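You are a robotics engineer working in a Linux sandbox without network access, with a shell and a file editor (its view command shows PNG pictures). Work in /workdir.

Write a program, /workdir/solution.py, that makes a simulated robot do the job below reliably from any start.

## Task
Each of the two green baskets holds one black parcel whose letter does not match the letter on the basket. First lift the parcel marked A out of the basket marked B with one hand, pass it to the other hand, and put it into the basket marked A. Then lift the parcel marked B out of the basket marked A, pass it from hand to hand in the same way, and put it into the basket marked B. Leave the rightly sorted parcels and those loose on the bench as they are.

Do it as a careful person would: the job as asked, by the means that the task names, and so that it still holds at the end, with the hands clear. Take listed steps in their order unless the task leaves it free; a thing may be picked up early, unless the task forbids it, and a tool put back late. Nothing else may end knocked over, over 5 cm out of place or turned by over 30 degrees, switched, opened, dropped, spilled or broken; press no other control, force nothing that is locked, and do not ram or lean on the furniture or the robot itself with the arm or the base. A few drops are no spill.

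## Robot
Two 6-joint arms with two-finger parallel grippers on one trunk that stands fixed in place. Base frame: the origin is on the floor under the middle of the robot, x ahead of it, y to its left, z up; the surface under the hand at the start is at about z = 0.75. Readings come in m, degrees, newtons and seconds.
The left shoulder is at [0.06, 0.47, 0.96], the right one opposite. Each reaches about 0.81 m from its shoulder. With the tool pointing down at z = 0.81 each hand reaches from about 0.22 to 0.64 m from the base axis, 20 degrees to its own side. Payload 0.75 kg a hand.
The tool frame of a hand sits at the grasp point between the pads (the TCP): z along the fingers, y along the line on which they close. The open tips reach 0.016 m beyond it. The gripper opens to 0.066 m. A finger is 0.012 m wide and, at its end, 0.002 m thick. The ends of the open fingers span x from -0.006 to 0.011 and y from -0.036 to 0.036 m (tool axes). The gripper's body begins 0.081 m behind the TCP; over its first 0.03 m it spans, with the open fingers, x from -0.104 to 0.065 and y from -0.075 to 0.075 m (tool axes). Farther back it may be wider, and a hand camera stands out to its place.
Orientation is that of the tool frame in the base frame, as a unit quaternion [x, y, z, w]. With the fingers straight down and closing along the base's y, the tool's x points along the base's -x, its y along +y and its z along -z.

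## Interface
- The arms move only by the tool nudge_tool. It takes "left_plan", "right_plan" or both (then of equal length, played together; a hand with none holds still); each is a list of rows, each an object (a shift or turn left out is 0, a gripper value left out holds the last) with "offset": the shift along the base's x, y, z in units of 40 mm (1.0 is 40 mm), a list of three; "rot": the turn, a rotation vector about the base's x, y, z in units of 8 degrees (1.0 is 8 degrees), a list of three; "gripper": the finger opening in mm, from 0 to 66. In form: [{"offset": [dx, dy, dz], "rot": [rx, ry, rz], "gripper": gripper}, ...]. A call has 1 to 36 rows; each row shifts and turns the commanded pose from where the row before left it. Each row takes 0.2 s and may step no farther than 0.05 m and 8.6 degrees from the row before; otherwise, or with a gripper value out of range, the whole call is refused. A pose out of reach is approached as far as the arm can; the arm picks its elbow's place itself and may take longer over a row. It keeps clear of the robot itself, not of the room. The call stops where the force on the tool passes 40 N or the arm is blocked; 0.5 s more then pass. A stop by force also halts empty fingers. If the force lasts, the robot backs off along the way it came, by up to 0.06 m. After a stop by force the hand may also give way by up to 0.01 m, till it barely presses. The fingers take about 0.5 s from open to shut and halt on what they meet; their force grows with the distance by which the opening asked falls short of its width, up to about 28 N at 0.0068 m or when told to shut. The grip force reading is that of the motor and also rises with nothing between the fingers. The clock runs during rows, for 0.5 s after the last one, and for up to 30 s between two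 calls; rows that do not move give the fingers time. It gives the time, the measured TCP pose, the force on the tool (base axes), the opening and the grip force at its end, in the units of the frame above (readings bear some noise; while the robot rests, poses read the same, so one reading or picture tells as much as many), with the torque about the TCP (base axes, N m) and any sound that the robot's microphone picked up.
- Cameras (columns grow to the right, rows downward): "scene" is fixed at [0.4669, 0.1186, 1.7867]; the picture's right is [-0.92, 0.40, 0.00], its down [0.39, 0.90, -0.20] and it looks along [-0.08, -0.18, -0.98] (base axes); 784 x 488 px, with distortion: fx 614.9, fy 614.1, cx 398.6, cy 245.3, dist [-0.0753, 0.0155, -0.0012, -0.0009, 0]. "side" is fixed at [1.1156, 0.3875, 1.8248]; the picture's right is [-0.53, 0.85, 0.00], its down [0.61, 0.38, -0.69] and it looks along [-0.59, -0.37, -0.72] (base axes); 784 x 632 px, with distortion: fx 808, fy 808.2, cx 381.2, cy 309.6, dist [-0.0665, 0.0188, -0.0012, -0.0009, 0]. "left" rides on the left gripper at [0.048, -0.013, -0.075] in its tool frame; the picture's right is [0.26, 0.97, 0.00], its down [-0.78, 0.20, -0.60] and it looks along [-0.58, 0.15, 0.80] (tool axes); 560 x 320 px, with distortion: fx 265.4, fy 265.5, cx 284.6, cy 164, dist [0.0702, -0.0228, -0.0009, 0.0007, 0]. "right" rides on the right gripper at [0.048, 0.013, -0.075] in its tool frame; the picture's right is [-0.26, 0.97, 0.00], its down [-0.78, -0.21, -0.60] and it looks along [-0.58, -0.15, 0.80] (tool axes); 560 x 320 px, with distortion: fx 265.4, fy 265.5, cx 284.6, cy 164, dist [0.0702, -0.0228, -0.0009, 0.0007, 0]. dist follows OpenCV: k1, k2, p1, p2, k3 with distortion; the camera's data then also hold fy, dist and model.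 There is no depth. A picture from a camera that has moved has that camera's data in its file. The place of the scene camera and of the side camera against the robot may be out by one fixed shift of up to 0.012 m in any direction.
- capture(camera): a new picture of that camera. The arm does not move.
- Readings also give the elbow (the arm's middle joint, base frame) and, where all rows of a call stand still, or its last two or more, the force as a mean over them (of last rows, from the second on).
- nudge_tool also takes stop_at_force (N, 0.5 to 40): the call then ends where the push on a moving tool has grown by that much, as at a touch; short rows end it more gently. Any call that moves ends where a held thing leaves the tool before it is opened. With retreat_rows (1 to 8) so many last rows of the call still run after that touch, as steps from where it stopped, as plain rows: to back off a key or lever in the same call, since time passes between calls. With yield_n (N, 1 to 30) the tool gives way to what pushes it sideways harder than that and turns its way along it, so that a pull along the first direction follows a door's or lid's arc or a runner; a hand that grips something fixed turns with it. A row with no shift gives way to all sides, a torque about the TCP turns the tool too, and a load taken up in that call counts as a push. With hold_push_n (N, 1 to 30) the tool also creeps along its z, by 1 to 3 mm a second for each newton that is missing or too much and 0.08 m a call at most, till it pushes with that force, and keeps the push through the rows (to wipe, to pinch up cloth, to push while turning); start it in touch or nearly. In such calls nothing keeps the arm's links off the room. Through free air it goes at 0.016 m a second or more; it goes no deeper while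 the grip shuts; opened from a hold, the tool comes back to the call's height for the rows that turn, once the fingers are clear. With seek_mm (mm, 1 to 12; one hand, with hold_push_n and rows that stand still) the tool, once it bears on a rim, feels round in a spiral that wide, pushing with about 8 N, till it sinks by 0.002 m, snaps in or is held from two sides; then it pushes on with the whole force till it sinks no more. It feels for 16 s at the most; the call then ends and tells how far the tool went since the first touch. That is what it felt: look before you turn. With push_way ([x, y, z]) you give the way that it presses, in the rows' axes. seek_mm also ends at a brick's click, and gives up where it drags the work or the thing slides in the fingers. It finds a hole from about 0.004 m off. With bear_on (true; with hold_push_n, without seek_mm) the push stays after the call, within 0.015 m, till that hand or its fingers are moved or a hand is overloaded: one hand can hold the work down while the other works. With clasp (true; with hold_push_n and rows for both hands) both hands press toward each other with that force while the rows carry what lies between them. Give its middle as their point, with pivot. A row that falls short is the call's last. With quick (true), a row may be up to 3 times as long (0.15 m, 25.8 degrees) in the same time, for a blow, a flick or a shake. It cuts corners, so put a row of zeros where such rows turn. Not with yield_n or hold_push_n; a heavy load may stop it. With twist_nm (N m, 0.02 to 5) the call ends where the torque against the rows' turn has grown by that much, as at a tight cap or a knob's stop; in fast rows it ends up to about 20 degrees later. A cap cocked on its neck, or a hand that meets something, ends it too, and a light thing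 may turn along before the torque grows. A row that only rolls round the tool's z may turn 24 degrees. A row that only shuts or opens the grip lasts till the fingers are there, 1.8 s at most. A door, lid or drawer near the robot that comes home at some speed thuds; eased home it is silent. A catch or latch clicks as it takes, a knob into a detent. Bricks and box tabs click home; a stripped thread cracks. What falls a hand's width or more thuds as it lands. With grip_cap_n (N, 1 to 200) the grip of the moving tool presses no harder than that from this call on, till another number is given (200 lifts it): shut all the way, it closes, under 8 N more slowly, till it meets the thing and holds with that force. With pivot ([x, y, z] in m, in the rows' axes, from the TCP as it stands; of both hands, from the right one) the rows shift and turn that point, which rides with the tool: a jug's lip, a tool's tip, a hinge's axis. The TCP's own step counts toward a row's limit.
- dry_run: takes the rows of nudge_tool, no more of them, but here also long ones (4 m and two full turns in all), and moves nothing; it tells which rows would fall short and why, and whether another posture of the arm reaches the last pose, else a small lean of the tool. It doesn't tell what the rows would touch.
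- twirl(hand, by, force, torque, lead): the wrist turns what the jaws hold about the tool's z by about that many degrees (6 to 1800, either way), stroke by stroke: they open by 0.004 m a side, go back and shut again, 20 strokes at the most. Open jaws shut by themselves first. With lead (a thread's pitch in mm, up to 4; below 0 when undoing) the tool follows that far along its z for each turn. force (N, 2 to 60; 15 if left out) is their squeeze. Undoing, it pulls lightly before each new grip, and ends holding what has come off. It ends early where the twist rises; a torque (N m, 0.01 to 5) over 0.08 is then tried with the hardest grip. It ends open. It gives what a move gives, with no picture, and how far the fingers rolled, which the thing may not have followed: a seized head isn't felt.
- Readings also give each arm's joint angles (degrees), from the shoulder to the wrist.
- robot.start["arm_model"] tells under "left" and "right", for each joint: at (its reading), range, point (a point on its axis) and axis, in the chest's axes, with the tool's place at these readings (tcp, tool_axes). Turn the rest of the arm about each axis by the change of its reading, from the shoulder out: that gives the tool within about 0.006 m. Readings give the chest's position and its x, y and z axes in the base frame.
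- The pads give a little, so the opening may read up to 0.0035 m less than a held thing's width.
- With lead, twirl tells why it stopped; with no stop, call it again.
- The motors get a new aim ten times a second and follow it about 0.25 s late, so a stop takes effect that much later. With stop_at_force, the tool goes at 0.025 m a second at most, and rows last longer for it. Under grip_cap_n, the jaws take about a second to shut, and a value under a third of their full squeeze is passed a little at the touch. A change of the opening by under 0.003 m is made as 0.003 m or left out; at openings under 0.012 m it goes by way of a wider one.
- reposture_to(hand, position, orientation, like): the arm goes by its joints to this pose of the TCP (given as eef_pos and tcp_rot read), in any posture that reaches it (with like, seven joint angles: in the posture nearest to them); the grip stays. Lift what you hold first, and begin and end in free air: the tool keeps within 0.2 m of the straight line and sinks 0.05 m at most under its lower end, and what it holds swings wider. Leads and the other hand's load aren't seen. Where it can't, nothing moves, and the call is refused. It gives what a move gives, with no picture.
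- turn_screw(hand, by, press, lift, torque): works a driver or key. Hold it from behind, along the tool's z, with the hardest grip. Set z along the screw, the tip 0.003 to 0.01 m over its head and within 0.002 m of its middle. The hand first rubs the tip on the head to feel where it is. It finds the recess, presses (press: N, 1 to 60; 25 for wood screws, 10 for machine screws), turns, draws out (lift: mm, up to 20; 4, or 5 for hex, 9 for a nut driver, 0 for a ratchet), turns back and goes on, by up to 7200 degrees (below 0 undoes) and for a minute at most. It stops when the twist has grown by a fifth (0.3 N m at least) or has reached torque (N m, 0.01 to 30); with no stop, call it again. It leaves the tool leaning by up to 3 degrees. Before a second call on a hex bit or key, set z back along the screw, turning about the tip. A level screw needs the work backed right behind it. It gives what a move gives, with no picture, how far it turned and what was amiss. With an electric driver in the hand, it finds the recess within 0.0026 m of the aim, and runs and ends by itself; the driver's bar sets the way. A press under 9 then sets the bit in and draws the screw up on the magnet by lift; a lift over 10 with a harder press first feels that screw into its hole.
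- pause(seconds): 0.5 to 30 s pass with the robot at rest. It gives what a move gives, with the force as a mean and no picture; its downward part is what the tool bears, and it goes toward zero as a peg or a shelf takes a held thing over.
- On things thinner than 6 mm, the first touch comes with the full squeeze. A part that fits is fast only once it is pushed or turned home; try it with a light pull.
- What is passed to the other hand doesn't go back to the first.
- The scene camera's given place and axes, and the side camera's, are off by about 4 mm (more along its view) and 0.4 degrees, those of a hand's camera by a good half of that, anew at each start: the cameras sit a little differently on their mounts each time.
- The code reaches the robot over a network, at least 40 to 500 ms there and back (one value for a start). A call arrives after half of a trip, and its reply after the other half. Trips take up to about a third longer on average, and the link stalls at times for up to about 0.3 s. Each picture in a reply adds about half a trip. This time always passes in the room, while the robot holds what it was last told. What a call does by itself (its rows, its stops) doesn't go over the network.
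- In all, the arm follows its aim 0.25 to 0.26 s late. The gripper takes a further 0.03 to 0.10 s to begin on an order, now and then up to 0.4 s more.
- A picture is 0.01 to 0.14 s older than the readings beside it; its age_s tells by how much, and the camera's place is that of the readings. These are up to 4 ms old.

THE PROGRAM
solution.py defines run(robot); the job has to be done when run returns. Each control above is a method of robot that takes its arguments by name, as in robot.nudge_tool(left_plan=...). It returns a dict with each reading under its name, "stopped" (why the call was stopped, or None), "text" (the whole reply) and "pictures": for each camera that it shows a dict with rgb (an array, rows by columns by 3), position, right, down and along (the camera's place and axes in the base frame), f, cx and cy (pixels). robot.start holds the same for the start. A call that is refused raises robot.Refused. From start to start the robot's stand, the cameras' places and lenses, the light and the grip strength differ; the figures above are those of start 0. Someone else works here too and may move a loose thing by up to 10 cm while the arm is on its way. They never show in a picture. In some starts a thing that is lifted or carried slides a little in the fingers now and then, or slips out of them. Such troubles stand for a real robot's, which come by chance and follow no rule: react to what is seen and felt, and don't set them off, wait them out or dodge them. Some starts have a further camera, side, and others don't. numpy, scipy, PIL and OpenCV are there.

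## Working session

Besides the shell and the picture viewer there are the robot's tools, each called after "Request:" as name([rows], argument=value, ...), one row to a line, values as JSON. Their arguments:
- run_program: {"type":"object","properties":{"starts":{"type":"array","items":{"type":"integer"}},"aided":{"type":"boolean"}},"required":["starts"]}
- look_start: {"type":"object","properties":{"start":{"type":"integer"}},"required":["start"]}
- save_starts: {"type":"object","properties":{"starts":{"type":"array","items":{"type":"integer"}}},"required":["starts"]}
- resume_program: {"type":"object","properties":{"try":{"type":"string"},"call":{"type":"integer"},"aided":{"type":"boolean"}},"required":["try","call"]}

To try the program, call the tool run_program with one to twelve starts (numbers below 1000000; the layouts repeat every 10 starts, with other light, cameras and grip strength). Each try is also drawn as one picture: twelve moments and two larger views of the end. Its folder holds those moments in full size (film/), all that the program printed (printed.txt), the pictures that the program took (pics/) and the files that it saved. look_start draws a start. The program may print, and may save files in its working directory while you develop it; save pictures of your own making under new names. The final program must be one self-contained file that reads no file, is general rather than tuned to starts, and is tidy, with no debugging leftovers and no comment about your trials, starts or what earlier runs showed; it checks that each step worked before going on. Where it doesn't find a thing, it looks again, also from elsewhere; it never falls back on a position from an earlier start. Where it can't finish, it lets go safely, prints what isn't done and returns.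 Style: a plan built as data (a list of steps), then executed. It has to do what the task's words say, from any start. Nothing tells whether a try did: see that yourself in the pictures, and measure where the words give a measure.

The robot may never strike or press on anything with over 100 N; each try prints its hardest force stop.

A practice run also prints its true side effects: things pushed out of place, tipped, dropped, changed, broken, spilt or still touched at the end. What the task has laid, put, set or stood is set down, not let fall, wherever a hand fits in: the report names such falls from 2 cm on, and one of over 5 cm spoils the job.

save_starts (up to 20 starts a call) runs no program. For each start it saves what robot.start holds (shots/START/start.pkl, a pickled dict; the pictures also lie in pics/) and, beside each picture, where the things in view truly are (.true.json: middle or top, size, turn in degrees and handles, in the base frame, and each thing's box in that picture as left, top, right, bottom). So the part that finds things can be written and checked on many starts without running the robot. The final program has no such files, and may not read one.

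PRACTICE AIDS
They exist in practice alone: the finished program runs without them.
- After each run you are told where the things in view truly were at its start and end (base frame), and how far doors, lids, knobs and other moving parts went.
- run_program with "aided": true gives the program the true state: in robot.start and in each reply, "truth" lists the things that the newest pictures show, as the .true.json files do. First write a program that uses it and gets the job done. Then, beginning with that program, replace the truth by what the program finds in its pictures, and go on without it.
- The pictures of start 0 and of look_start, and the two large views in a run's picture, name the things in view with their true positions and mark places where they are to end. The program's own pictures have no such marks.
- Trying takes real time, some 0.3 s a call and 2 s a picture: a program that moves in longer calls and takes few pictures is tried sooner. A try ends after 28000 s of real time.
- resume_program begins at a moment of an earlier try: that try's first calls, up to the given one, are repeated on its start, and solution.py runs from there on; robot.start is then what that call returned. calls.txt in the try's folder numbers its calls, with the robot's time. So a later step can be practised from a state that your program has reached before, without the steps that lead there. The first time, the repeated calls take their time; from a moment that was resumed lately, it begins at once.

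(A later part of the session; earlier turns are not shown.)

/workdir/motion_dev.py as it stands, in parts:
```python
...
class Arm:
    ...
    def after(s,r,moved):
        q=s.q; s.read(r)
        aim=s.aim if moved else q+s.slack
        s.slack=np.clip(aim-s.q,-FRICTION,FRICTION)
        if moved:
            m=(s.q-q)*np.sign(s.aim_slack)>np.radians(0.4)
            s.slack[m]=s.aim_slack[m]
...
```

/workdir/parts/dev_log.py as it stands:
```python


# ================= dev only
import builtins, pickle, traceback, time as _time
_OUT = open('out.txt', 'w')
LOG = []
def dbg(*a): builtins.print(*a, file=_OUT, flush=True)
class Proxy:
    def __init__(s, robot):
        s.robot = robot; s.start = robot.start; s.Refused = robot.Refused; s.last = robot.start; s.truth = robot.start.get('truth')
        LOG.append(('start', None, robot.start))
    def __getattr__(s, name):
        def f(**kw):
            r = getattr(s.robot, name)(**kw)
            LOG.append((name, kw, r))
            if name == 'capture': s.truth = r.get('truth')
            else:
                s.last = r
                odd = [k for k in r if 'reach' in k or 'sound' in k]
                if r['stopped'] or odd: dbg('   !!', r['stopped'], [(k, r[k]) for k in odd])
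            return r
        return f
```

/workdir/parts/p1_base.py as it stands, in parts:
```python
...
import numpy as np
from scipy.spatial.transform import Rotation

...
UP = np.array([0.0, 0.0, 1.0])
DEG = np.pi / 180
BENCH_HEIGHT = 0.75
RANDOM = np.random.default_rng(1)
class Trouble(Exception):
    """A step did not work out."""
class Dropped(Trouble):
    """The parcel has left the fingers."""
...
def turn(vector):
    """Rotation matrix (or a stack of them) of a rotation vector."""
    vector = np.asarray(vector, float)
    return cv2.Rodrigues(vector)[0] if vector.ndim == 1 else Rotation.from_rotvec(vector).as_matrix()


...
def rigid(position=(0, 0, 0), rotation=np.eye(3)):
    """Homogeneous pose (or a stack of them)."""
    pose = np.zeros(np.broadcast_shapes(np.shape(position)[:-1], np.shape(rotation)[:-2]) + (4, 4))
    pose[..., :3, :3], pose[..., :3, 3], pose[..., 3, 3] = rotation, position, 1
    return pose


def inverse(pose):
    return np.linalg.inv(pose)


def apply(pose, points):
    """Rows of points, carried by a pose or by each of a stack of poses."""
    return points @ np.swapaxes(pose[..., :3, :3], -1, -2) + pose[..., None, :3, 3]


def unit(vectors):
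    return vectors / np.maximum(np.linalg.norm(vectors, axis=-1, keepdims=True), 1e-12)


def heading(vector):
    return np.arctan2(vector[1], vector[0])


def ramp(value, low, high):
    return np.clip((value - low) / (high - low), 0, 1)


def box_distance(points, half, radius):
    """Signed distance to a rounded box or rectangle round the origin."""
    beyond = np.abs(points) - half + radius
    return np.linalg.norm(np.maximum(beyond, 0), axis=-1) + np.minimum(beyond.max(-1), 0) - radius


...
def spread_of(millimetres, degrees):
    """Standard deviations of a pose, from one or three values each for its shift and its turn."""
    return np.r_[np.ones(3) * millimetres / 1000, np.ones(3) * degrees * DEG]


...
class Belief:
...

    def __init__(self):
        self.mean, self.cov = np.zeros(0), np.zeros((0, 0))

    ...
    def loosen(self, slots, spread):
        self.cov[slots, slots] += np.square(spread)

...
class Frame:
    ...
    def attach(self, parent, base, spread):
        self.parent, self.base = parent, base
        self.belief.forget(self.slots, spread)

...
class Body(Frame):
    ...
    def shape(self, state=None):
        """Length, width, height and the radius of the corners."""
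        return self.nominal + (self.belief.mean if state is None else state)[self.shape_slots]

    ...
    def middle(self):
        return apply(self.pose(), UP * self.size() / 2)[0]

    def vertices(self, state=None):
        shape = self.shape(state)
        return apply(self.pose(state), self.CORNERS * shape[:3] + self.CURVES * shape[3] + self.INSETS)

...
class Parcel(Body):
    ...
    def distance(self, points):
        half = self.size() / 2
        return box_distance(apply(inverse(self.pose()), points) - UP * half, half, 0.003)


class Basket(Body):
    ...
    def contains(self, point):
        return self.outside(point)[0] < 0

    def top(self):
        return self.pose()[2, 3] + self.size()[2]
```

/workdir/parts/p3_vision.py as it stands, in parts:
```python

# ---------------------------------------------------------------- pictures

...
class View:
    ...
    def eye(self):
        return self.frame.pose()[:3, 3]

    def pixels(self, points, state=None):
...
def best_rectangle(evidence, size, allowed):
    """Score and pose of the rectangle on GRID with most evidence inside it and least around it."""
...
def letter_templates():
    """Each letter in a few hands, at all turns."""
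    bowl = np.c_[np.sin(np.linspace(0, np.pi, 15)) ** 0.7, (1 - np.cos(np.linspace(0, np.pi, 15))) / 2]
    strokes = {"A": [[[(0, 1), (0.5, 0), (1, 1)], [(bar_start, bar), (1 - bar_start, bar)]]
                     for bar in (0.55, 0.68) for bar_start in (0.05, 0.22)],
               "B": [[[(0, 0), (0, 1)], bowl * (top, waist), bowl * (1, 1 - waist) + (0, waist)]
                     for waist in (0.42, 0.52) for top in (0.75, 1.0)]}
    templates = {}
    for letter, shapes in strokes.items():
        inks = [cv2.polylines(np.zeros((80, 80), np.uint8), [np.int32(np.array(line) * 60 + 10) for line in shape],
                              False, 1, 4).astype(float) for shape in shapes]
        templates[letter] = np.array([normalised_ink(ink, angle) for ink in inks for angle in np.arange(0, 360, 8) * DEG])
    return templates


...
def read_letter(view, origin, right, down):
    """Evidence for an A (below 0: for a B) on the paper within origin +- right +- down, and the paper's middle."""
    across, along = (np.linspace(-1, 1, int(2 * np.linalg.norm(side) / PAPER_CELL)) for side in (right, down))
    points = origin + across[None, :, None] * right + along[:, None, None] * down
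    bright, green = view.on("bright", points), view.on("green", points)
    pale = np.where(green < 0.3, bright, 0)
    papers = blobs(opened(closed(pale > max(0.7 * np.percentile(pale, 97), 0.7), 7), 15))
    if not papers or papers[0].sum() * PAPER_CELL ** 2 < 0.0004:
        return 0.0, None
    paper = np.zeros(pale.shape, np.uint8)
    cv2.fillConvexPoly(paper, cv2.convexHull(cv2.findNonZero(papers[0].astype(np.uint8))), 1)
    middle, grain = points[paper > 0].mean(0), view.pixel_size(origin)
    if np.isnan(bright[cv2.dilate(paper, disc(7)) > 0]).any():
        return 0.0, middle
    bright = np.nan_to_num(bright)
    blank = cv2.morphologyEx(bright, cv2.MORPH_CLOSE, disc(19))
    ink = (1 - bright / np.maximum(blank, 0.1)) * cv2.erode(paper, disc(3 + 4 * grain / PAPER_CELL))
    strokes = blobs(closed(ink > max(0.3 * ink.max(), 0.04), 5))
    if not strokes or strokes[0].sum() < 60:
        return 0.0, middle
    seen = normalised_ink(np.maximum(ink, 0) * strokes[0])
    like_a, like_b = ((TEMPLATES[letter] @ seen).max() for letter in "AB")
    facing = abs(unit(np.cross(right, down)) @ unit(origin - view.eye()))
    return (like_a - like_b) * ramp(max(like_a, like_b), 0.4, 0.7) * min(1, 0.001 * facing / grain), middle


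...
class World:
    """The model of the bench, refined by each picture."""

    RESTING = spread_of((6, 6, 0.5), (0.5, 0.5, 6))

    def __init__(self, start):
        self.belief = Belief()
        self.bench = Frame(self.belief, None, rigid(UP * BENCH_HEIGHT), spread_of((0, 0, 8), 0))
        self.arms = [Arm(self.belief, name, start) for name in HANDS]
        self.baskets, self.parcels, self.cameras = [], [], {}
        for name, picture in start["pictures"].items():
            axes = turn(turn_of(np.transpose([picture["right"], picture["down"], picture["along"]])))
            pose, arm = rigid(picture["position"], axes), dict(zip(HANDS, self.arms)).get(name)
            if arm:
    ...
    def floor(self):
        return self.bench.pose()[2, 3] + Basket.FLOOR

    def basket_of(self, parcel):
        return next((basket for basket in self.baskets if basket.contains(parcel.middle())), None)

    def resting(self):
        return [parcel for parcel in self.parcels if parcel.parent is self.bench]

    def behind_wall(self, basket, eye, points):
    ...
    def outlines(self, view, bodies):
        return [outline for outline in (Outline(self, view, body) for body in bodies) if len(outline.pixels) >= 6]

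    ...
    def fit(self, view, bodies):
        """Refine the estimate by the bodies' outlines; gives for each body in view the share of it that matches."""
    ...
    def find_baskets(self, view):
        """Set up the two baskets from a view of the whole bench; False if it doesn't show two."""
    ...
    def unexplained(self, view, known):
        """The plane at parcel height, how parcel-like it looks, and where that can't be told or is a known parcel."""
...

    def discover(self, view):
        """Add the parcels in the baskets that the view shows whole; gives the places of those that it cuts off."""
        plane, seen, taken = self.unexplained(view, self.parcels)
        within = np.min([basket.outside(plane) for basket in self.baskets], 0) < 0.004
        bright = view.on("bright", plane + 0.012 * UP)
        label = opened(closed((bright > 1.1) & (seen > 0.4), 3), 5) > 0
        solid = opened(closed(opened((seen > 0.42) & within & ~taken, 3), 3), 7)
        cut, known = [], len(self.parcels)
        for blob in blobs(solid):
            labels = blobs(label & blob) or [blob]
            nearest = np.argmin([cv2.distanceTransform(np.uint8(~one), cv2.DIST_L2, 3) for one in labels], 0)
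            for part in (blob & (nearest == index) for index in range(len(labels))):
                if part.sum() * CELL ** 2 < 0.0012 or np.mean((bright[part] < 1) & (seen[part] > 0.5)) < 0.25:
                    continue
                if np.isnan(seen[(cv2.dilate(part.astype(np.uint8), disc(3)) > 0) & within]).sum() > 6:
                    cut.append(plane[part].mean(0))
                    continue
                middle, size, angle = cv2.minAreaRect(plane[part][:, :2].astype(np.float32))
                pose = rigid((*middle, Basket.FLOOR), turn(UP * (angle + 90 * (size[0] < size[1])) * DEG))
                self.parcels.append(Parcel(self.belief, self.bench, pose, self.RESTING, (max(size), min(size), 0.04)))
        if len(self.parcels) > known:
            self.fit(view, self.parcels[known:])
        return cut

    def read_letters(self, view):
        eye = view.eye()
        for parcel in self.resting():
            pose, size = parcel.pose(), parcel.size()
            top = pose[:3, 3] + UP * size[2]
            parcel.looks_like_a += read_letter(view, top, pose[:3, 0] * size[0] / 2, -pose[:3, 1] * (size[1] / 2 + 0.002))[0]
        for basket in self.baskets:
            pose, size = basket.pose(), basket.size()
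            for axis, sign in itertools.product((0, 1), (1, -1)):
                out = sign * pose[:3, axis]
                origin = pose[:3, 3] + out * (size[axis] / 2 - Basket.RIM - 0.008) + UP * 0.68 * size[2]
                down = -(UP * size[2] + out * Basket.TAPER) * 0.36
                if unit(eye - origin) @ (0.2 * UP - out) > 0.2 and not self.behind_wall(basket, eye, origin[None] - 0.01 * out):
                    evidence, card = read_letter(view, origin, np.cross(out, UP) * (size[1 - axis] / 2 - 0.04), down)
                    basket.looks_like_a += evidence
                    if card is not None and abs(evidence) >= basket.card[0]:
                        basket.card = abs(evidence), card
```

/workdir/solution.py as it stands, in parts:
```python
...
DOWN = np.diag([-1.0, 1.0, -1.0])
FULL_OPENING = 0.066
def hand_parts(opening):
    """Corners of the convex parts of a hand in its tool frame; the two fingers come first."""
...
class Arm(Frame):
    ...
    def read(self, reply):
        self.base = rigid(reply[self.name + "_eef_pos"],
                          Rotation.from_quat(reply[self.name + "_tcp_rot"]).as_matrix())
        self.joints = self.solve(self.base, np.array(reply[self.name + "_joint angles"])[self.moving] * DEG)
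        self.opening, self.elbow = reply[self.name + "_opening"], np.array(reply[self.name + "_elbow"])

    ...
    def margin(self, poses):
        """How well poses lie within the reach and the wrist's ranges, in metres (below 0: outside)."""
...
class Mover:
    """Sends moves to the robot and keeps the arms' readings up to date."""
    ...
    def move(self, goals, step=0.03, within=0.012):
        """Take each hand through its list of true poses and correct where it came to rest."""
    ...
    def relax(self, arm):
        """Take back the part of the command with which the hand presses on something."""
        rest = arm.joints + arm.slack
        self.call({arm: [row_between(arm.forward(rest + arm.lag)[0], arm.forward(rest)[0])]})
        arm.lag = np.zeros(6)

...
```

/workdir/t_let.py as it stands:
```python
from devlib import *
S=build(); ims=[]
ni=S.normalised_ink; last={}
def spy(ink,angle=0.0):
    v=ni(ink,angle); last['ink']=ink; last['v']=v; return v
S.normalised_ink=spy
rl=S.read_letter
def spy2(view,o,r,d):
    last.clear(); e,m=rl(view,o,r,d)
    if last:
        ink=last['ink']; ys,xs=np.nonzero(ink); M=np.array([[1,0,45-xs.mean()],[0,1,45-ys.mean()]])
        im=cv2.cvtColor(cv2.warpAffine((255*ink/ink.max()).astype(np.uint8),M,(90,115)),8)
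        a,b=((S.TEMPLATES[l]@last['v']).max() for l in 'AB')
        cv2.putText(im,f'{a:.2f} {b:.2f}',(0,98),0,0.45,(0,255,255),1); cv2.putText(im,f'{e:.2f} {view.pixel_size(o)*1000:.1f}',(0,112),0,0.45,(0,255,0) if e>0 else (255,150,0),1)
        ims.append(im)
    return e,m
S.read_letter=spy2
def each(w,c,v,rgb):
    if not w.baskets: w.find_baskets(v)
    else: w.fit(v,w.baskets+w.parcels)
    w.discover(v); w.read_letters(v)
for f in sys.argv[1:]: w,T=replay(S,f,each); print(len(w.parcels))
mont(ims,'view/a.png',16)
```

View /workdir/view/a.png

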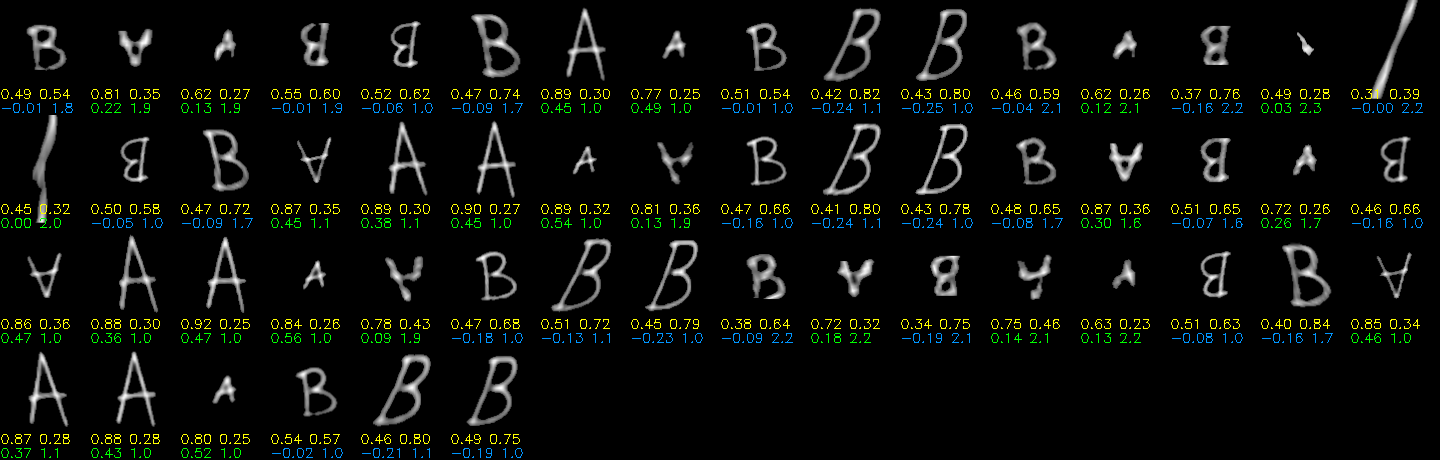

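```bash
cd /workdir && python - <<'E'
p=open('parts/p3_vision.py').read()
old=p[p.index("    bowl = np.c_[np.sin"):p.index("    templates = {}")]
new='''    arc = np.linspace(0, np.pi, 15)
    bowl = np.c_[np.sin(arc) ** 0.8, (1 - np.cos(arc)) / 2]
    strokes = {"A": [[[(0, 1), (0.5, 0), (1, 1)], [(start, bar), (1 - start, bar)]]
                     for bar in (0.55, 0.68) for start in (0.05, 0.22)],
               "B": [[[(spine, 0), (spine, 1)], [(0, 0), *(bowl * (top - notch, waist) + (notch, 0))],
                      [*(bowl * (1 - notch, 1 - waist) + (notch, waist)), (0, 1)]]
                     for waist in (0.42, 0.52) for top in (0.75, 0.95) for spine in (0, 0.17) for notch in (0.15, 0.38)]}
'''
p=p.replace(old,new)
p=p.replace("return (like_a - like_b) * ramp(max(like_a, like_b), 0.4, 0.7)","return (like_a - like_b) * ramp(max(like_a, like_b), 0.5, 0.7)")
p=p.replace('''    RESTING = spread_of((6, 6, 0.5), (0.5, 0.5, 6))
''','''    RESTING = spread_of((6, 6, 0.5), (0.5, 0.5, 6))
    TUMBLED = spread_of((6, 6, 4), (6, 4, 6))
''')
p=p.replace('''        return [parcel for parcel in self.parcels if parcel.parent is self.bench]
''','''        return [parcel for parcel in self.parcels if parcel.parent is self.bench]
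''')
p=p.replace('''    def read_letters(self, view):''','''    def update(self, view):
        """Refine everything by a view, and seek the parcels that it doesn't show where they were."""
        before = self.belief.mean.copy(), self.belief.cov.copy()
        matches = self.fit(view, self.baskets + self.parcels)
        strays = [parcel for parcel in self.resting() if matches.get(parcel, 1) < 0.6]
        if strays:
            self.belief.mean, self.belief.cov = before
            matches = self.fit(view, [body for body in self.baskets + self.parcels if body not in strays])
        for parcel in strays:
            matches[parcel] = self.seek(view, parcel, 0.13, self.RESTING)
        return matches

    def seek(self, view, parcel, radius, spread):
        """Move a parcel to the best place within radius that no other explains; gives how well it matches there."""
        plane, seen, taken = self.unexplained(view, [other for other in self.parcels if other is not parcel])
        outside = np.min([basket.outside(plane) for basket in self.baskets], 0)
        evidence = np.where(taken | (outside > 0.004), -0.1, np.minimum(seen, 0.6) / 0.6 - 0.4)
        allowed = (outside < -0.01) & (np.linalg.norm(plane - parcel.middle(), axis=-1) < radius)
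        length, width, height = parcel.size()
        sizes = [(length, width, height)] + ([(length, height, width)] if spread is self.TUMBLED else [])
        score, pose, size = max(((*best_rectangle(evidence, size, allowed), size) for size in sizes),
                                key=lambda found: found[0] + 0.03 * (found[2][1] >= found[2][2]))
        if score < 0.2:
            return 0.0
        before = parcel.parent, parcel.base, parcel.nominal, self.belief.mean.copy(), self.belief.cov.copy()
        parcel.attach(self.bench, rigid(UP * Basket.FLOOR) @ pose, spread)
        parcel.nominal = parcel.nominal + np.r_[size - parcel.size(), 0]
        match = self.fit(view, [parcel]).get(parcel, 0.0)
        if match < 0.6:
            parcel.parent, parcel.base, parcel.nominal, self.belief.mean, self.belief.cov = before
        return match

    def read_letters(self, view):''')
open('parts/p3_vision.py','w').write(p)
E
python t_let.py runs/009_start{1,9,12,19}
cat > parts/p4_plan.py <<'E'


# ---------------------------------------------------------------- choosing poses

BETWEEN_HANDS = 42 * DEG
CARRY_GAP = 0.035


def hand_points():
    """Points on a shut hand, and how each shifts with the opening."""
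    points, shifts = [], []
    for part, side in zip(hand_parts(0.0), (0.5, -0.5, 0, 0, 0)):
        edges = {tuple(sorted(pair)) for face in ConvexHull(part).simplices for pair in itertools.combinations(face, 2)}
        along = np.vstack([part] + [np.linspace(part[i], part[j], 2 + int(np.linalg.norm(part[i] - part[j]) / 0.008))
                                    for i, j in sorted(edges)])
        along = along[np.unique(np.round(along / 0.011), axis=0, return_index=True)[1]]
        points.append(along[along[:, 2] > -0.12])
        shifts.append(np.tile((0, side, 0), (len(points[-1]), 1)))
    return np.vstack(points), np.vstack(shifts)


HAND_POINTS, HAND_SHIFTS = hand_points()


def minimise(cost, low, high, draws=3000, near=None):
    """The cheapest numbers between low and high that a shrinking random search finds, and their cost."""
    low, high = np.array(low), np.array(high)
    trials = RANDOM.uniform(low, high, (draws, len(low))) if near is None else np.clip([near], low, high)
    for scale in (0.08, 0.06, 0.04, 0.03, 0.02, 0.012, 0.007, 0.0)[0 if near is None else 3:]:
        costs = np.concatenate([cost(batch) for batch in np.array_split(trials, len(trials) // 600 + 1)])
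        best = trials[np.argsort(costs)[:30]]
        offspring = np.resize(best, (450, len(low))) + RANDOM.normal(size=(450, len(low))) * (high - low) * scale
        trials = np.vstack([best, np.clip(offspring, low, high)])
    return best[0], costs.min()


def tightness(gap):
    """Near 0 for a gap of 15 mm, 1.6 at a touch, and rising with the overlap."""
    return np.logaddexp(0, (0.004 - gap) / 0.003)


def about(axis, angles):
    return turn(np.multiply.outer(angles, np.eye(3)[axis]))


def grip_pose(along, height, pitch, roll=0.0, skew=0.0):
    """A hand in a parcel's frame, its x toward the parcel's x; it leans that way by pitch."""
    rotation = about(2, skew) @ about(0, roll) @ about(1, pitch) @ np.diag([1.0, -1.0, -1.0])
    return rigid(np.stack(np.broadcast_arrays(along, 0.0, height), -1), rotation)


def grip_numbers(grip):
    """The along, height and pitch of a hand's pose in a parcel's frame."""
    return grip[0, 3], grip[2, 3], np.arctan2(-grip[0, 2], -grip[2, 2])


def grip_offset(parcel):
    """How far from its middle each of two hands takes a parcel."""
    length = parcel.size()[0]
    return length / 2 - np.clip((length - 0.066) / 2, 0.012, 0.021)


def shifted(pose, offset):
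    return rigid(offset) @ pose


class Planner:
    """Searches the model for poses with room around them and within reach."""

    def __init__(self, world):
        self.world = world

    def crowding(self, points, parcel, basket, wide_berth=None):
        """How tight each set of points lies among the walls and the parcels other than the given one."""
        low = points[..., 2] < self.world.baskets[0].top() + 0.025
        near, gaps = points[low], []
        for one in [basket] if basket else self.world.baskets:
            aside, above = -one.outside(near) if basket else one.outside(near) - one.RIM, near[:, 2] - one.top()
            gaps.append(np.hypot(np.maximum(aside, 0), np.maximum(above, 0)) + np.minimum(np.maximum(aside, above), 0))
            if one.card[1] is not None:
                gaps[-1] = np.minimum(gaps[-1], one.card_distance(near))
        for other in self.world.resting():
            if other is not parcel and self.world.basket_of(other) is basket:
                gaps.append(other.distance(near) - 0.002 - 0.006 * (other is wide_berth))
        table = np.ones((len(gaps),) + low.shape)
        table[:, low] = gaps
        return tightness(table.min(2)).sum(0)

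    def hand_cost(self, arm, poses, openings, parcel, basket):
        points = apply(poses, HAND_POINTS + HAND_SHIFTS * np.reshape(openings, (-1, 1, 1)))
        above_floor = points[..., 2].min(1) - self.world.floor()
        return (self.crowding(points, parcel, basket) + 0.5 * tightness(above_floor + 0.002)
                + 2 * tightness(arm.margin(poses) + 0.008))

    def carry_lift(self, parcel, pose):
        """The way up that takes a parcel from a pose to where it clears the rims."""
        lowest = apply(pose @ inverse(parcel.pose()), parcel.vertices())[:, 2].min()
        return UP * (max(basket.top() for basket in self.world.baskets) + CARRY_GAP - lowest)

    def viewpoint(self, arm, point, way, distance):
        """A pose from which the hand's camera sees a point from that distance, along about that way."""
        mount, natural = arm.camera.local(), heading(point - arm.shoulder)
        sight = mount[:3, :3] @ unit(np.array([0, -0.3, 1]))

        def poses(trials):
            rotation = turn(trials * (1, 1, 0)) @ about(2, natural + trials[:, 2]) @ DOWN
            return rigid(point - rotation @ (distance * sight + mount[:3, 3]), rotation)

        def cost(trials):
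            pose = poses(trials)
            return (4 * np.sum((pose[:, :3, :3] @ sight - unit(way)) ** 2, 1) + trials ** 2 @ (0.7, 0.7, 0.05)
                    + tightness(arm.margin(pose)) + tightness(pose[:, 2, 3] - self.world.baskets[0].top() - 0.05))

        return poses(minimise(cost, (-0.6, -0.6, -2), (0.6, 0.6, 2), 600)[0][None])[0]

    def grasp(self, arm, parcel, shunned):
        """Cost, pose in the parcel's frame and opening of the best grip near one end of a resting parcel."""
        (_, width, height), offset, pose = parcel.size(), grip_offset(parcel), parcel.pose()
        basket, level, found = self.world.basket_of(parcel), max(0.024, height - 0.017), []
        for end in (0, np.pi):
            def grips(trials):
                return rigid(rotation=about(2, end)) @ grip_pose(*trials[:, :5].T)

            def cost(trials):
                along, up, pitch, roll, skew, opening = trials.T
                poses = pose @ grips(trials)
                beside = (opening - width - 0.002 - 0.025 * np.abs(roll) - 0.03 * np.abs(skew)) / 2
                again = sum(np.linalg.norm(poses[:, :3, 3] - place, axis=1) < 0.015 for place in shunned)
                return (self.hand_cost(arm, poses, opening, parcel, basket) + tightness(beside) + again
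                        + ((along + offset) / 0.02) ** 2 + 0.5 * ((up - level) / 0.01) ** 2
                        + 0.3 * ((pitch + 0.15) / 0.3) ** 2 + 0.5 * (roll / 0.2) ** 2 + 0.5 * (skew / 0.15) ** 2)

            best, price = minimise(cost, (-offset - 0.008, 0.018, -0.6, -0.4, -0.25, min(width + 0.006, FULL_OPENING)),
                                   (min(offset - 0.045, -offset + 0.025), max(height, 0.026), 0.3, 0.4, 0.25, FULL_OPENING),
                                   1000)
            found.append((price, grips(best[None])[0], best[5]))
        return min(found, key=lambda one: one[0])

    def second_grip(self, parcel):
        """The other hand's pose, in the frame of a held parcel, at its free end."""
        pitch = np.clip(grip_numbers(inverse(parcel.local()))[2] + BETWEEN_HANDS, 20 * DEG, 65 * DEG)
        return grip_pose(grip_offset(parcel), max(parcel.size()[2] - 0.011, 0.023), pitch)

    def meeting(self, parcel, receiver, source):
        """The pose of a held parcel for the pass: low over the basket that it came from, in reach of both hands."""
        giver, centre = parcel.parent, source.middle()
        toward = heading(receiver.shoulder - giver.shoulder)
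        height = source.top() + CARRY_GAP + 0.01

        def poses(trials):
            return rigid(np.c_[trials[:, :2], np.full(len(trials), height)],
                         about(2, toward + trials[:, 2]) @ about(1, trials[:, 3]))

        def cost(trials):
            pose = poses(trials)
            return (3 * tightness(giver.margin(pose @ inverse(parcel.local())) - 0.005)
                    + 3 * tightness(receiver.margin(pose @ self.second_grip(parcel)) - 0.005)
                    + 0.2 * tightness(-source.outside(pose[:, :3, 3]) - 0.06) + trials[:, 2:] ** 2 @ (2, 4)
                    + 2 * np.linalg.norm(pose[:, :3, 3] - receiver.shoulder, axis=1))

        best = minimise(cost, (*(centre[:2] - 0.2), -0.4, -0.25), (*(centre[:2] + 0.2), 0.4, 0.25), 1000)[0]
        return poses(best[None])[0]

    def landing(self, parcel, numbers, rest=0.0):
        """Poses of a held parcel and its hand while it is laid down.

        numbers holds x, y, heading, roll and the angle by which the parcel's free end hangs lower at first. That end
        touches down, and the parcel then turns in the jaws till it lies flat; rest is the share still to be turned.
        """
        x, y, angle, roll, dip = np.transpose(numbers)
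        (length, width, _), (along, height, pitch) = parcel.size(), grip_numbers(inverse(parcel.local()))
        edge, dip = rigid((-np.copysign(length / 2, along), 0, 0)), -np.sign(along) * dip
        flat = rigid(np.stack([x, y, self.world.floor() + np.abs(np.sin(roll)) * width / 2], -1),
                     about(2, angle) @ about(0, roll))
        pose = flat @ edge @ rigid(rotation=about(1, dip * rest)) @ inverse(edge)
        return pose, pose @ grip_pose(along, height, pitch + dip * (1 - rest))

    def place(self, parcel, basket, opening, shunned, next_parcel, near=None):
        """The numbers for landing, and their cost, of the best free place on a basket's floor."""
        arm, size, centre = parcel.parent, parcel.size(), basket.middle()
        grid = np.array(list(itertools.product(np.linspace(-0.5, 0.5, 7), (-0.5, 0, 0.5), (0.1, 0.9))))
        shell = grid[np.abs(grid[:, :2]).max(1) == 0.5] * size
        pitch = abs(grip_numbers(inverse(parcel.local()))[2])

        def cost(trials):
            (flat, hand), (dipped, _) = self.landing(parcel, trials), self.landing(parcel, trials, 1.0)
            points = np.concatenate([apply(flat, shell), apply(dipped, shell)], 1)
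            again = sum(np.linalg.norm(trials[:, :2] - place[:2], axis=1) < 0.04 for place in shunned)
            return (0.6 * self.crowding(points, parcel, basket, next_parcel) + again
                    + self.hand_cost(arm, hand, opening, parcel, basket)
                    + 0.4 * (trials[:, 3] / 0.2) ** 2 + 0.5 * trials[:, 4] ** 2)

        natural = heading(arm.pose()[:3, 0]) if near is None else near[2]
        return minimise(cost, (*(centre[:2] - 0.14), natural - np.pi, -0.25, 0),
                        (*(centre[:2] + 0.14), natural + np.pi, 0.25, min(pitch + 0.1, 0.8)), 6000, near)
E
cat > parts/p5_job.py <<'E'


# ---------------------------------------------------------------- the job

class Transfer:
    """One parcel's way from the wrong basket to the right one."""

    def __init__(self, parcel, source, target):
        self.parcel, self.source, self.target = parcel, source, target
        self.receiver, self.lost, self.done = None, False, False
        self.bad_grips, self.bad_places = [], []


class Job:
    """The steps of the plan. Each raises Trouble unless it has seen or felt that it worked."""

    HELD = spread_of((3, 0.7, 3), (1.5, 3, 1.5))
    SLIDE = spread_of((4, 0.3, 4), (0.5, 5, 0.5))
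    NUDGED = spread_of((2, 2, 0), (0, 0, 1))

    def __init__(self, robot):
        self.robot, self.world = robot, World(robot.start)
        self.arms, self.planner = self.world.arms, Planner(self.world)
        self.mover, self.transfers = Mover(robot, self.arms), {}

    # -- small acts

    def picture(self, camera):
        return self.world.view(camera, self.robot.capture(camera=camera)["pictures"][camera])

    def look(self, camera):
        return self.world.update(self.picture(camera))

    def fixed_cameras(self):
        return [name for name in ("scene", "side") if name in self.world.cameras]

    def nearer(self, point):
        return min(self.arms, key=lambda arm: np.linalg.norm(arm.shoulder - point))

    def other(self, arm):
        return self.arms[1 - self.arms.index(arm)]

    def park(self, *arms):
        """Raise the hands clear of the rims and take them out to their own sides."""
        goals = {}
        for arm in arms:
            pose, goal = arm.pose(), rigid((arm.shoulder[0] + 0.3, arm.shoulder[1], BENCH_HEIGHT + 0.27), DOWN)
            if np.linalg.norm(pose[:3, 3] - goal[:3, 3]) > 0.05:
                goals[arm] = [shifted(pose, UP * max(BENCH_HEIGHT + 0.17 - pose[2, 3], 0)), goal]
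        if goals:
            self.mover.move(goals, step=0.04, within=0.05)

    def look_at(self, arm, point, way, distance=0.27):
        self.park(self.other(arm))
        self.mover.move({arm: [self.planner.viewpoint(arm, point, way, distance)]}, within=0.02)
        return self.picture(arm.name)

    def holds(self, arm, parcel):
        return 0.6 * min(parcel.size()) < arm.opening < min(parcel.size()[1] + 0.014, FULL_OPENING - 0.002)

    def carry(self, parcel, poses, **how):
        arm = parcel.parent
        self.mover.move({arm: poses}, **how)
        if not self.holds(arm, parcel):
            raise Dropped("the fingers have shut")

    def take(self, arm, parcel):
        """Shut the fingers on a parcel, which then rides with this hand, squared up by its jaws."""
        self.mover.grip(arm, 0)
        if not self.holds(arm, parcel):
            self.mover.grip(arm, FULL_OPENING)
            return False
        grip = inverse(parcel.pose()) @ arm.pose()
        grip = rigid(rotation=about(2, np.pi * (grip[0, 0] < 0))) @ grip
        parcel.attach(arm, inverse(grip_pose(*grip_numbers(grip))), self.HELD)
        return True

    def look_at_held(self, parcel, arm):
        self.world.belief.loosen(parcel.slots, self.SLIDE)
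        return self.look(arm.name).get(parcel, 0.0)

    def allow_for_nudges(self):
        for body in self.world.baskets + self.world.resting():
            self.world.belief.loosen(body.slots, self.NUDGED)

    def creep(self, arm, goal):
        """Go to a pose in short stages; False as soon as something holds the hand back."""
        start = arm.pose()
        stages = int(np.linalg.norm(goal[:3, 3] - start[:3, 3]) / 0.016) + 1
        for share in np.arange(1, stages + 1) / stages:
            stage = shifted(goal, (start[:3, 3] - goal[:3, 3]) * (1 - share))
            self.mover.move({arm: [stage]}, step=0.008, within=np.inf)
            if abs((arm.pose()[:3, 3] - stage[:3, 3]) @ goal[:3, 2]) > 0.008:
                self.mover.relax(arm)
                return False
        return True

    # -- finding things

    def study(self, basket, point, distance):
        """Look at a point in a basket from over the basket's middle, and read and add what shows."""
        arm = self.nearer(basket.middle())
        over = basket.middle() + 0.03 * unit(arm.shoulder - basket.middle()) + UP * 0.2
        view = self.look_at(arm, point, point - over, distance)
        self.world.update(view)
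        self.world.discover(view)
        self.world.read_letters(view)

    def contents(self, basket):
        return [parcel for parcel in self.world.resting() if self.world.basket_of(parcel) is basket]

    def survey(self):
        """Find the baskets and their parcels, read all letters and tell which two parcels are misplaced."""
        self.park(*self.arms)
        for arm in self.arms:
            self.mover.grip(arm, FULL_OPENING)
        for camera in self.fixed_cameras():
            view = self.picture(camera)
            if self.world.baskets or self.world.find_baskets(view):
                break
        else:
            raise Trouble("the two baskets are not in view")
        cut_off = self.world.discover(view)
        self.world.read_letters(view)
        for basket in self.world.baskets:
            for point in [point for point in cut_off if basket.contains(point)]:
                self.study(basket, point, 0.3)
            for parcel in self.contents(basket):
                self.study(basket, parcel.middle(), 0.26)
            for point in basket.walls():
                if abs(basket.looks_like_a) < 0.4:
                    self.study(basket, point if basket.card[1] is None else basket.card[1], 0.25)
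            for parcel in self.contents(basket):
                if abs(parcel.looks_like_a) < 0.25:
                    self.study(basket, parcel.middle(), 0.2)
        marked_b, marked_a = sorted(self.world.baskets, key=lambda basket: basket.looks_like_a)
        if marked_a.looks_like_a - marked_b.looks_like_a < 0.3:
            raise Trouble("the baskets' letters can't be read")
        for letter, source, target in (("A", marked_b, marked_a), ("B", marked_a, marked_b)):
            parcel = max(self.contents(source), key=lambda one: one.evidence(letter), default=None)
            if not parcel or parcel.evidence(letter) < 0.1:
                raise Trouble(f"no misplaced parcel marked {letter} is in view")
            self.transfers[letter] = Transfer(parcel, source, target)

    def find_again(self, transfer):
        """Seek a parcel that has fallen or been moved: from the fixed cameras, then from over each basket."""
        parcel, world = transfer.parcel, self.world
        self.park(*self.arms)
        views = [lambda camera=camera: self.picture(camera) for camera in self.fixed_cameras()]
        views += [lambda basket=basket, point=point: self.look_at(
            self.nearer(basket.middle()), (point + basket.middle()) / 2 - 0.04 * UP, point - basket.middle() - 0.5 * UP, 0.3)
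            for basket in (transfer.source, transfer.target) for point in basket.walls()]
        for view in views:
            view = view()
            world.parcels.remove(parcel)
            self.allow_for_nudges()
            world.update(view)
            world.parcels.append(parcel)
            if world.seek(view, parcel, 0.5, world.TUMBLED) >= 0.6:
                break
        else:
            raise Trouble("the parcel can't be found")
        arm = self.nearer(parcel.middle())
        for slant in (0.45 * parcel.pose()[:3, 0], -0.45 * parcel.pose()[:3, 0]):
            world.update(self.look_at(arm, parcel.middle(), slant - UP, 0.23))
        transfer.lost = False

    # -- the steps for one parcel

    def lift_out(self, letter):
        transfer = self.transfers[letter]
        parcel = transfer.parcel
        if parcel.parent in self.arms:
            return
        if transfer.lost:
            self.find_again(transfer)
        arm = self.nearer(parcel.middle())
        self.park(self.other(arm))
        for _ in range(4):
            planned_for = parcel.pose()
            cost, grip, opening = self.planner.grasp(arm, parcel, transfer.bad_grips)
            if cost > 12:
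                transfer.lost = True
                raise Trouble("there is no room to grip the parcel")
            if self.line_up(arm, transfer, grip, opening, planned_for):
                break
        else:
            raise Trouble("the parcel keeps moving")
        goal = parcel.pose() @ grip
        reached = self.creep(arm, goal)
        self.allow_for_nudges()
        if not (reached and self.take(arm, parcel)):
            transfer.bad_grips.append(goal[:3, 3])
            raise Trouble("the fingers did not get round the parcel")
        self.carry(parcel, [shifted(arm.pose(), self.planner.carry_lift(parcel, parcel.pose()))], step=0.015)

    def line_up(self, arm, transfer, grip, opening, planned_for):
        """Bring the fingers just over their grip, watching the parcel; False if it has been moved meanwhile."""
        parcel = transfer.parcel
        self.mover.grip(arm, opening)
        over = shifted(parcel.pose() @ grip, UP * 0.14)
        self.mover.move({arm: [shifted(arm.pose(), UP * max(over[2, 3] - 0.02 - arm.pose()[2, 3], 0)), over]})
        for gap in (0.035, 0.008):
            goal = parcel.pose() @ grip
            way = unit(UP - goal[:3, 1] * goal[2, 1])
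            rise = parcel.vertices()[:, 2].max() + gap + 0.016 - goal[2, 3]
            self.mover.move({arm: [shifted(goal, way * rise)]}, step=0.012, within=0.004)
            if self.look(arm.name).get(parcel, 1.0) < 0.6:
                transfer.lost = True
                raise Trouble("the parcel is not where it was")
            change = inverse(planned_for) @ parcel.pose()
            if np.linalg.norm(change[:3, 3]) > 0.012 or change[0, 0] < np.cos(10 * DEG):
                return False
        return True

    def hand_over(self, letter):
        transfer = self.transfers[letter]
        parcel, giver = transfer.parcel, transfer.parcel.parent
        if giver is transfer.receiver:
            return
        receiver = self.other(giver)
        self.mover.grip(receiver, FULL_OPENING)
        self.look_at_held(parcel, giver)
        meeting = self.planner.meeting(parcel, receiver, transfer.source)
        self.carry(parcel, [meeting @ inverse(parcel.local())], step=0.02, within=0.008)
        self.look("scene")
        for back in (0.11, 0.065, 0.04):
            self.mover.move({receiver: [parcel.pose() @ self.planner.second_grip(parcel) @ rigid((0, 0, -back))]},
                            within=0.005)
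            if not self.holds(giver, parcel):
                raise Dropped("the fingers have shut")
            self.look_at_held(parcel, receiver)
        if not (self.creep(receiver, parcel.pose() @ self.planner.second_grip(parcel)) and self.take(receiver, parcel)):
            self.mover.move({receiver: [receiver.pose() @ rigid((0, 0, -0.08))]})
            raise Trouble("the second hand did not get hold of the parcel")
        transfer.receiver = receiver
        self.mover.grip(giver, FULL_OPENING)
        self.withdraw(giver, -parcel.pose()[:3, 0])
        if not self.holds(receiver, parcel):
            raise Dropped("the fingers have shut")

    def withdraw(self, arm, way):
        self.mover.move({arm: [shifted(arm.pose(), 0.06 * way + 0.015 * UP)]}, step=0.015, within=0.03)

    def set_down(self, letter, basket=None):
        transfer = self.transfers[letter]
        parcel, basket, planner = transfer.parcel, basket or transfer.target, self.planner
        arm, numbers = parcel.parent, None
        opening = min(arm.opening + 0.011, FULL_OPENING)
        waiting = next((one.parcel for one in self.transfers.values() if one is not transfer and not one.done), None)
        for lowered in (0.0, 0.05):
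            numbers, cost = planner.place(parcel, basket, opening, transfer.bad_places, waiting, numbers)
            dipped, hand = planner.landing(parcel, numbers, 1.0)
            self.carry(parcel, [shifted(hand, planner.carry_lift(parcel, dipped) - UP * lowered)], step=0.02, within=0.006)
            self.park(self.other(arm))
            self.look_at_held(parcel, arm)
        numbers, cost = planner.place(parcel, basket, opening, transfer.bad_places, waiting, numbers)
        arc = [planner.landing(parcel, numbers, rest)[1] for rest in (1.0, 0.75, 0.5, 0.25, 0.0)]
        self.carry(parcel, [shifted(arc[0], UP * 0.02)], step=0.012, within=0.004)
        self.carry(parcel, arc + [shifted(arc[-1], -UP * 0.004)], step=0.006, within=np.inf)
        short = arm.pose()[2, 3] - arc[-1][2, 3]
        if 0.002 < short < 0.02:
            self.carry(parcel, [shifted(arc[-1], -UP * 0.002)], step=0.006, within=np.inf)
            short = arm.pose()[2, 3] - arc[-1][2, 3]
        self.mover.relax(arm)
        self.allow_for_nudges()
        if short > 0.014:
            transfer.bad_places.append(numbers)
            raise Trouble("something is in the way of setting the parcel down")
        self.mover.grip(arm, opening)
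        parcel.attach(self.world.bench, rigid((*numbers[:2], Basket.FLOOR), about(2, numbers[2])), self.world.RESTING)
        self.mover.move({arm: [shifted(arm.pose(), UP * 0.06)]}, step=0.01, within=0.03)

    def confirm(self, letter):
        """See, with the hands out of the way, that the parcel lies in its basket."""
        transfer = self.transfers[letter]
        self.park(*self.arms)
        if self.look("scene").get(transfer.parcel, 0.0) < 0.6:
            self.find_again(transfer)
        if self.world.basket_of(transfer.parcel) is not transfer.target:
            raise Trouble("the parcel does not lie in its basket")
        transfer.done = True

    # -- when a step fails

    def recover(self, letter):
        """Make the hands safe for another go; True if the parcel is still held."""
        transfer = self.transfers[letter]
        parcel, holder = transfer.parcel, transfer.parcel.parent
        if holder in self.arms and self.holds(holder, parcel):
            if self.other(holder).opening < FULL_OPENING - 0.005:
                self.mover.grip(self.other(holder), FULL_OPENING)
            self.carry(parcel, [shifted(holder.pose(), np.maximum(self.planner.carry_lift(parcel, parcel.pose()), 0))])
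            return True
        if holder in self.arms:
            parcel.attach(self.world.bench, rigid((*parcel.middle()[:2], Basket.FLOOR)), self.world.TUMBLED)
            transfer.lost = True
        self.park(*self.arms)
        for arm in self.arms:
            self.mover.grip(arm, FULL_OPENING)
        return False

    def let_go(self):
        """Lay down whatever is still held in the basket nearest to its hand, and clear the hands."""
        for letter, transfer in self.transfers.items():
            for _ in range(3):
                holder = transfer.parcel.parent
                try:
                    if holder in self.arms and self.recover(letter):
                        self.set_down(letter, min(self.world.baskets,
                                                  key=lambda basket: np.linalg.norm(basket.middle() - holder.shoulder)))
                except Trouble as trouble:
                    print(f"Laying down parcel {letter}: {trouble}")
        self.park(*self.arms)


PLAN = [("survey",)] + [(step, letter) for letter in "AB" for step in ("lift_out", "hand_over", "set_down", "confirm")]
MOST_SETBACKS = 14


def execute(job, plan):
    """Work through the plan; gives the steps that are left undone."""
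    index, setbacks = 0, 0
    while index < len(plan) and setbacks <= MOST_SETBACKS:
        step, *letter = plan[index]
        try:
            getattr(job, step)(*letter)
            index += 1
        except Trouble as trouble:
            print(f"{' '.join(plan[index])}: {trouble}")
            setbacks += 1
            if letter and not job.recover(*letter):
                index = plan.index(("lift_out", *letter))
    return plan[index:]


def run(robot):
    job = Job(robot)
    undone = execute(job, PLAN)
    job.let_go()
    print("Not done: " + ", ".join(map(" ".join, undone)) if undone else "Both parcels lie in their baskets.")
E
python - <<'E'
p=open('/workdir/parts/p1_base.py').read()
p=p.replace("from scipy.spatial.transform import Rotation","from scipy.spatial import ConvexHull\nfrom scipy.spatial.transform import Rotation")
p+='''
    def walls(self):
        """A point high on the inside of each wall, the one farthest from the robot first."""
        reach = self.size() / 2 - self.RIM
        points = apply(self.pose(), np.array([(1, 0, 2), (-1, 0, 2), (0, 1, 2), (0, -1, 2)]) * reach)
        return points[np.argsort(-points[:, 0])]

    def card_distance(self, points):
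        local = inverse(self.pose())
        card = apply(local, self.card[1])[0]
        across = np.argmax(np.abs(card[:2]) / self.size()[:2])
        half = np.where(np.arange(3) == across, 0.006, (0.04, 0.04, 0.028))
        return box_distance(apply(local, points) - card, half, 0)
'''
open('/workdir/parts/p1_base.py','w').write(p)
E
cat > parts/dev_tail.py <<'E'


_run = run
def _tr(T): return (T['things'] if isinstance(T, dict) else T) or []
def run(robot):
    robot = Proxy(robot); snaps = []; t0 = _time.process_time()
    def wrap(cls, name, after):
        f = getattr(cls, name)
        def g(self, *a, **k):
            r = f(self, *a, **k); after(self, r, *a, **k); return r
        setattr(cls, name, g)
    def mm(v): return np.round(np.array(v) * 1000).astype(int)
    def dg(v): return np.round(np.array(v) / DEG, 1)
    def short(w, b): return ('K%d' % w.baskets.index(b)) if b in w.baskets else 'p%d' % round(b.nominal[0] * 1000)
    def pic(self, camera, f=Job.picture):
        v = f(self, camera); v.name = camera; v.rgb = LOG[-1][2]['pictures'][camera]['rgb']; v.n = len(LOG) - 1
        snaps.append((v.n, camera, pickle.dumps(_plain(self.world)))); return v
    Job.picture = pic
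    def draw(w, view):
        im = view.rgb[..., ::-1].copy(); h = np.isnan(view.maps['green']); im[h] //= 2; im[h, 2] += 30
        for o in w.outlines(view, w.baskets + w.parcels):
            for p in o.pixels: cv2.circle(im, tuple(int(round(x)) for x in p), 1, (0, 255, 255) if o.body in w.parcels else (255, 0, 255), -1)
        if im.shape[0] > 320 and w.baskets:
            c = view.pixels(np.mean([b.middle() for b in w.baskets], 0)[None])[0]
            x = int(np.clip(c[0] - 280, 0, im.shape[1] - 560)); y = int(np.clip(c[1] - 160, 0, im.shape[0] - 320)); im = im[y:y + 320, x:x + 560]
        cv2.imwrite('o%03d_%s.jpg' % (view.n, view.name), im)
    def upd(w, m, view):
        fr = view.frame.parent or view.frame; x = w.belief.mean[fr.slots]; extra = ''
        T = [t for t in _tr(robot.truth) if 'size' in t and 'parcel' in t['name']]
        for p in w.parcels:
            if p in m and T and (p.parent is not w.bench or any(p is t.parcel for t in JOB[0].transfers.values())):
                t = min(T, key=lambda t: np.linalg.norm(p.middle() - t['centre']))
                extra += f" | {short(w,p)} d{mm(p.middle()-t['centre'])} yaw{(heading(p.pose()[:3,0])/DEG-t['yaw']+90)%180-90:.0f} tilt{np.arccos(min(1,p.pose()[2,2]))/DEG:.0f}/{t['tilt']} sz{mm(p.size())}"
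        dbg(f"  look {view.n} {view.name} err{mm(x[:3])}{dg(x[3:])}", ' '.join(f'{short(w,b)}:{v:.2f}' for b, v in m.items()), extra); draw(w, view)
    wrap(World, 'update', upd)
    wrap(World, 'seek', lambda w, r, view, p, *a: (dbg(f'  seek {short(w,p)} -> {r:.2f} at {mm(p.middle())} size {mm(p.size())}'), draw(w, view)))
    wrap(World, 'discover', lambda w, r, view: (dbg('  cut', mm(r)) if r else 0, draw(w, view)))
    wrap(Planner, 'grasp', lambda s, r, arm, p, *a: dbg(f'  grasp {arm.name} cost {r[0]:.2f} tcp {mm((p.pose()@r[1])[:3,3])} rel {mm(r[1][:3,3])} z {np.round(r[1][:3,2],2)} open {mm(r[2])}'))
    wrap(Planner, 'place', lambda s, r, p, b, *a: dbg(f'  place cost {r[1]:.2f} at {mm(r[0][:2]-b.middle()[:2])} ang {dg(r[0][2:])} grip {mm(grip_numbers(inverse(p.local()))[:2])} {dg(grip_numbers(inverse(p.local()))[2])}'))
    wrap(Planner, 'meeting', lambda s, r, *a: dbg(f'  meeting {mm(r[:3,3])} x {np.round(r[:3,0],2)}'))
    wrap(Mover, 'grip', lambda s, r, arm, o: dbg(f'  grip {arm.name} {mm(o)} -> {arm.opening*1000:.1f}') if o == 0 else 0)
    def fol(s, r, readings, step):
        if step <= 0.012:
            for a, P in readings.items(): dbg(f"    mv {len(LOG)-1} {a.name} to {mm(P[-1][:3,3])} err {mm(a.base[:3,3]-P[-1][:3,3])} F {np.round(robot.last[a.name+'_force'])}")
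    wrap(Mover, 'follow', fol)
    wrap(Job, 'survey', lambda j, r: dbg('  letters', [(short(j.world, b), round(b.looks_like_a, 2), mm(b.size()).tolist()) for b in j.world.baskets + j.world.parcels], 'bench', mm(j.world.floor() - .004)))
    JOB = []; wrap(Job, '__init__', lambda j, r, *a: JOB.append(j))
    for name in ('survey', 'lift_out', 'hand_over', 'set_down', 'confirm', 'find_again', 'recover'):
        def mk(f, name):
            def g(self, *a, **k):
                dbg(f"== {name} call {len(LOG)-1} t={robot.last['time_s']:.0f}")
                try: return f(self, *a, **k)
                except Trouble as e: dbg('  TROUBLE', name, e); raise
            return g
        setattr(Job, name, mk(getattr(Job, name), name))
    try: _run(robot)
    except Exception: dbg(traceback.format_exc()); print('CRASH')
    dbg(f"end t={robot.last['time_s']:.0f} cpu {_time.process_time()-t0:.0f}")
    pickle.dump(LOG, open('log.pkl', 'wb')); pickle.dump(snaps, open('snaps.pkl', 'wb'))
def _plain(root):
    table, ids = [], {}
    def enc(o):
        if isinstance(o, (Frame, Belief, World)):
            if id(o) not in ids:
                ids[id(o)] = len(table); table.append(None); table[ids[id(o)]] = (type(o).__name__, {k: enc(v) for k, v in vars(o).items()})
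            return ('@', ids[id(o)])
        if isinstance(o, list): return [enc(v) for v in o]
        if isinstance(o, dict): return {k: enc(v) for k, v in o.items()}
        return o
    enc(root); return table
E
cat > build.sh <<'E'
#!/bin/bash
cd /workdir; cat parts/p[1-5]_*.py > final.py
if [ "$1" = final ]; then cp final.py solution.py; else cat final.py parts/dev_log.py parts/dev_tail.py > solution.py; fi
(cd /tmp && python -c "
import sys; sys.path.insert(0,'/workdir'); import solution; print(len(solution.HAND_POINTS),'hand points')") && wc -l final.py
E
chmod +x build.sh; ./build.sh
```

```text
5
4
5
5
363 hand points
1346 final.py
```

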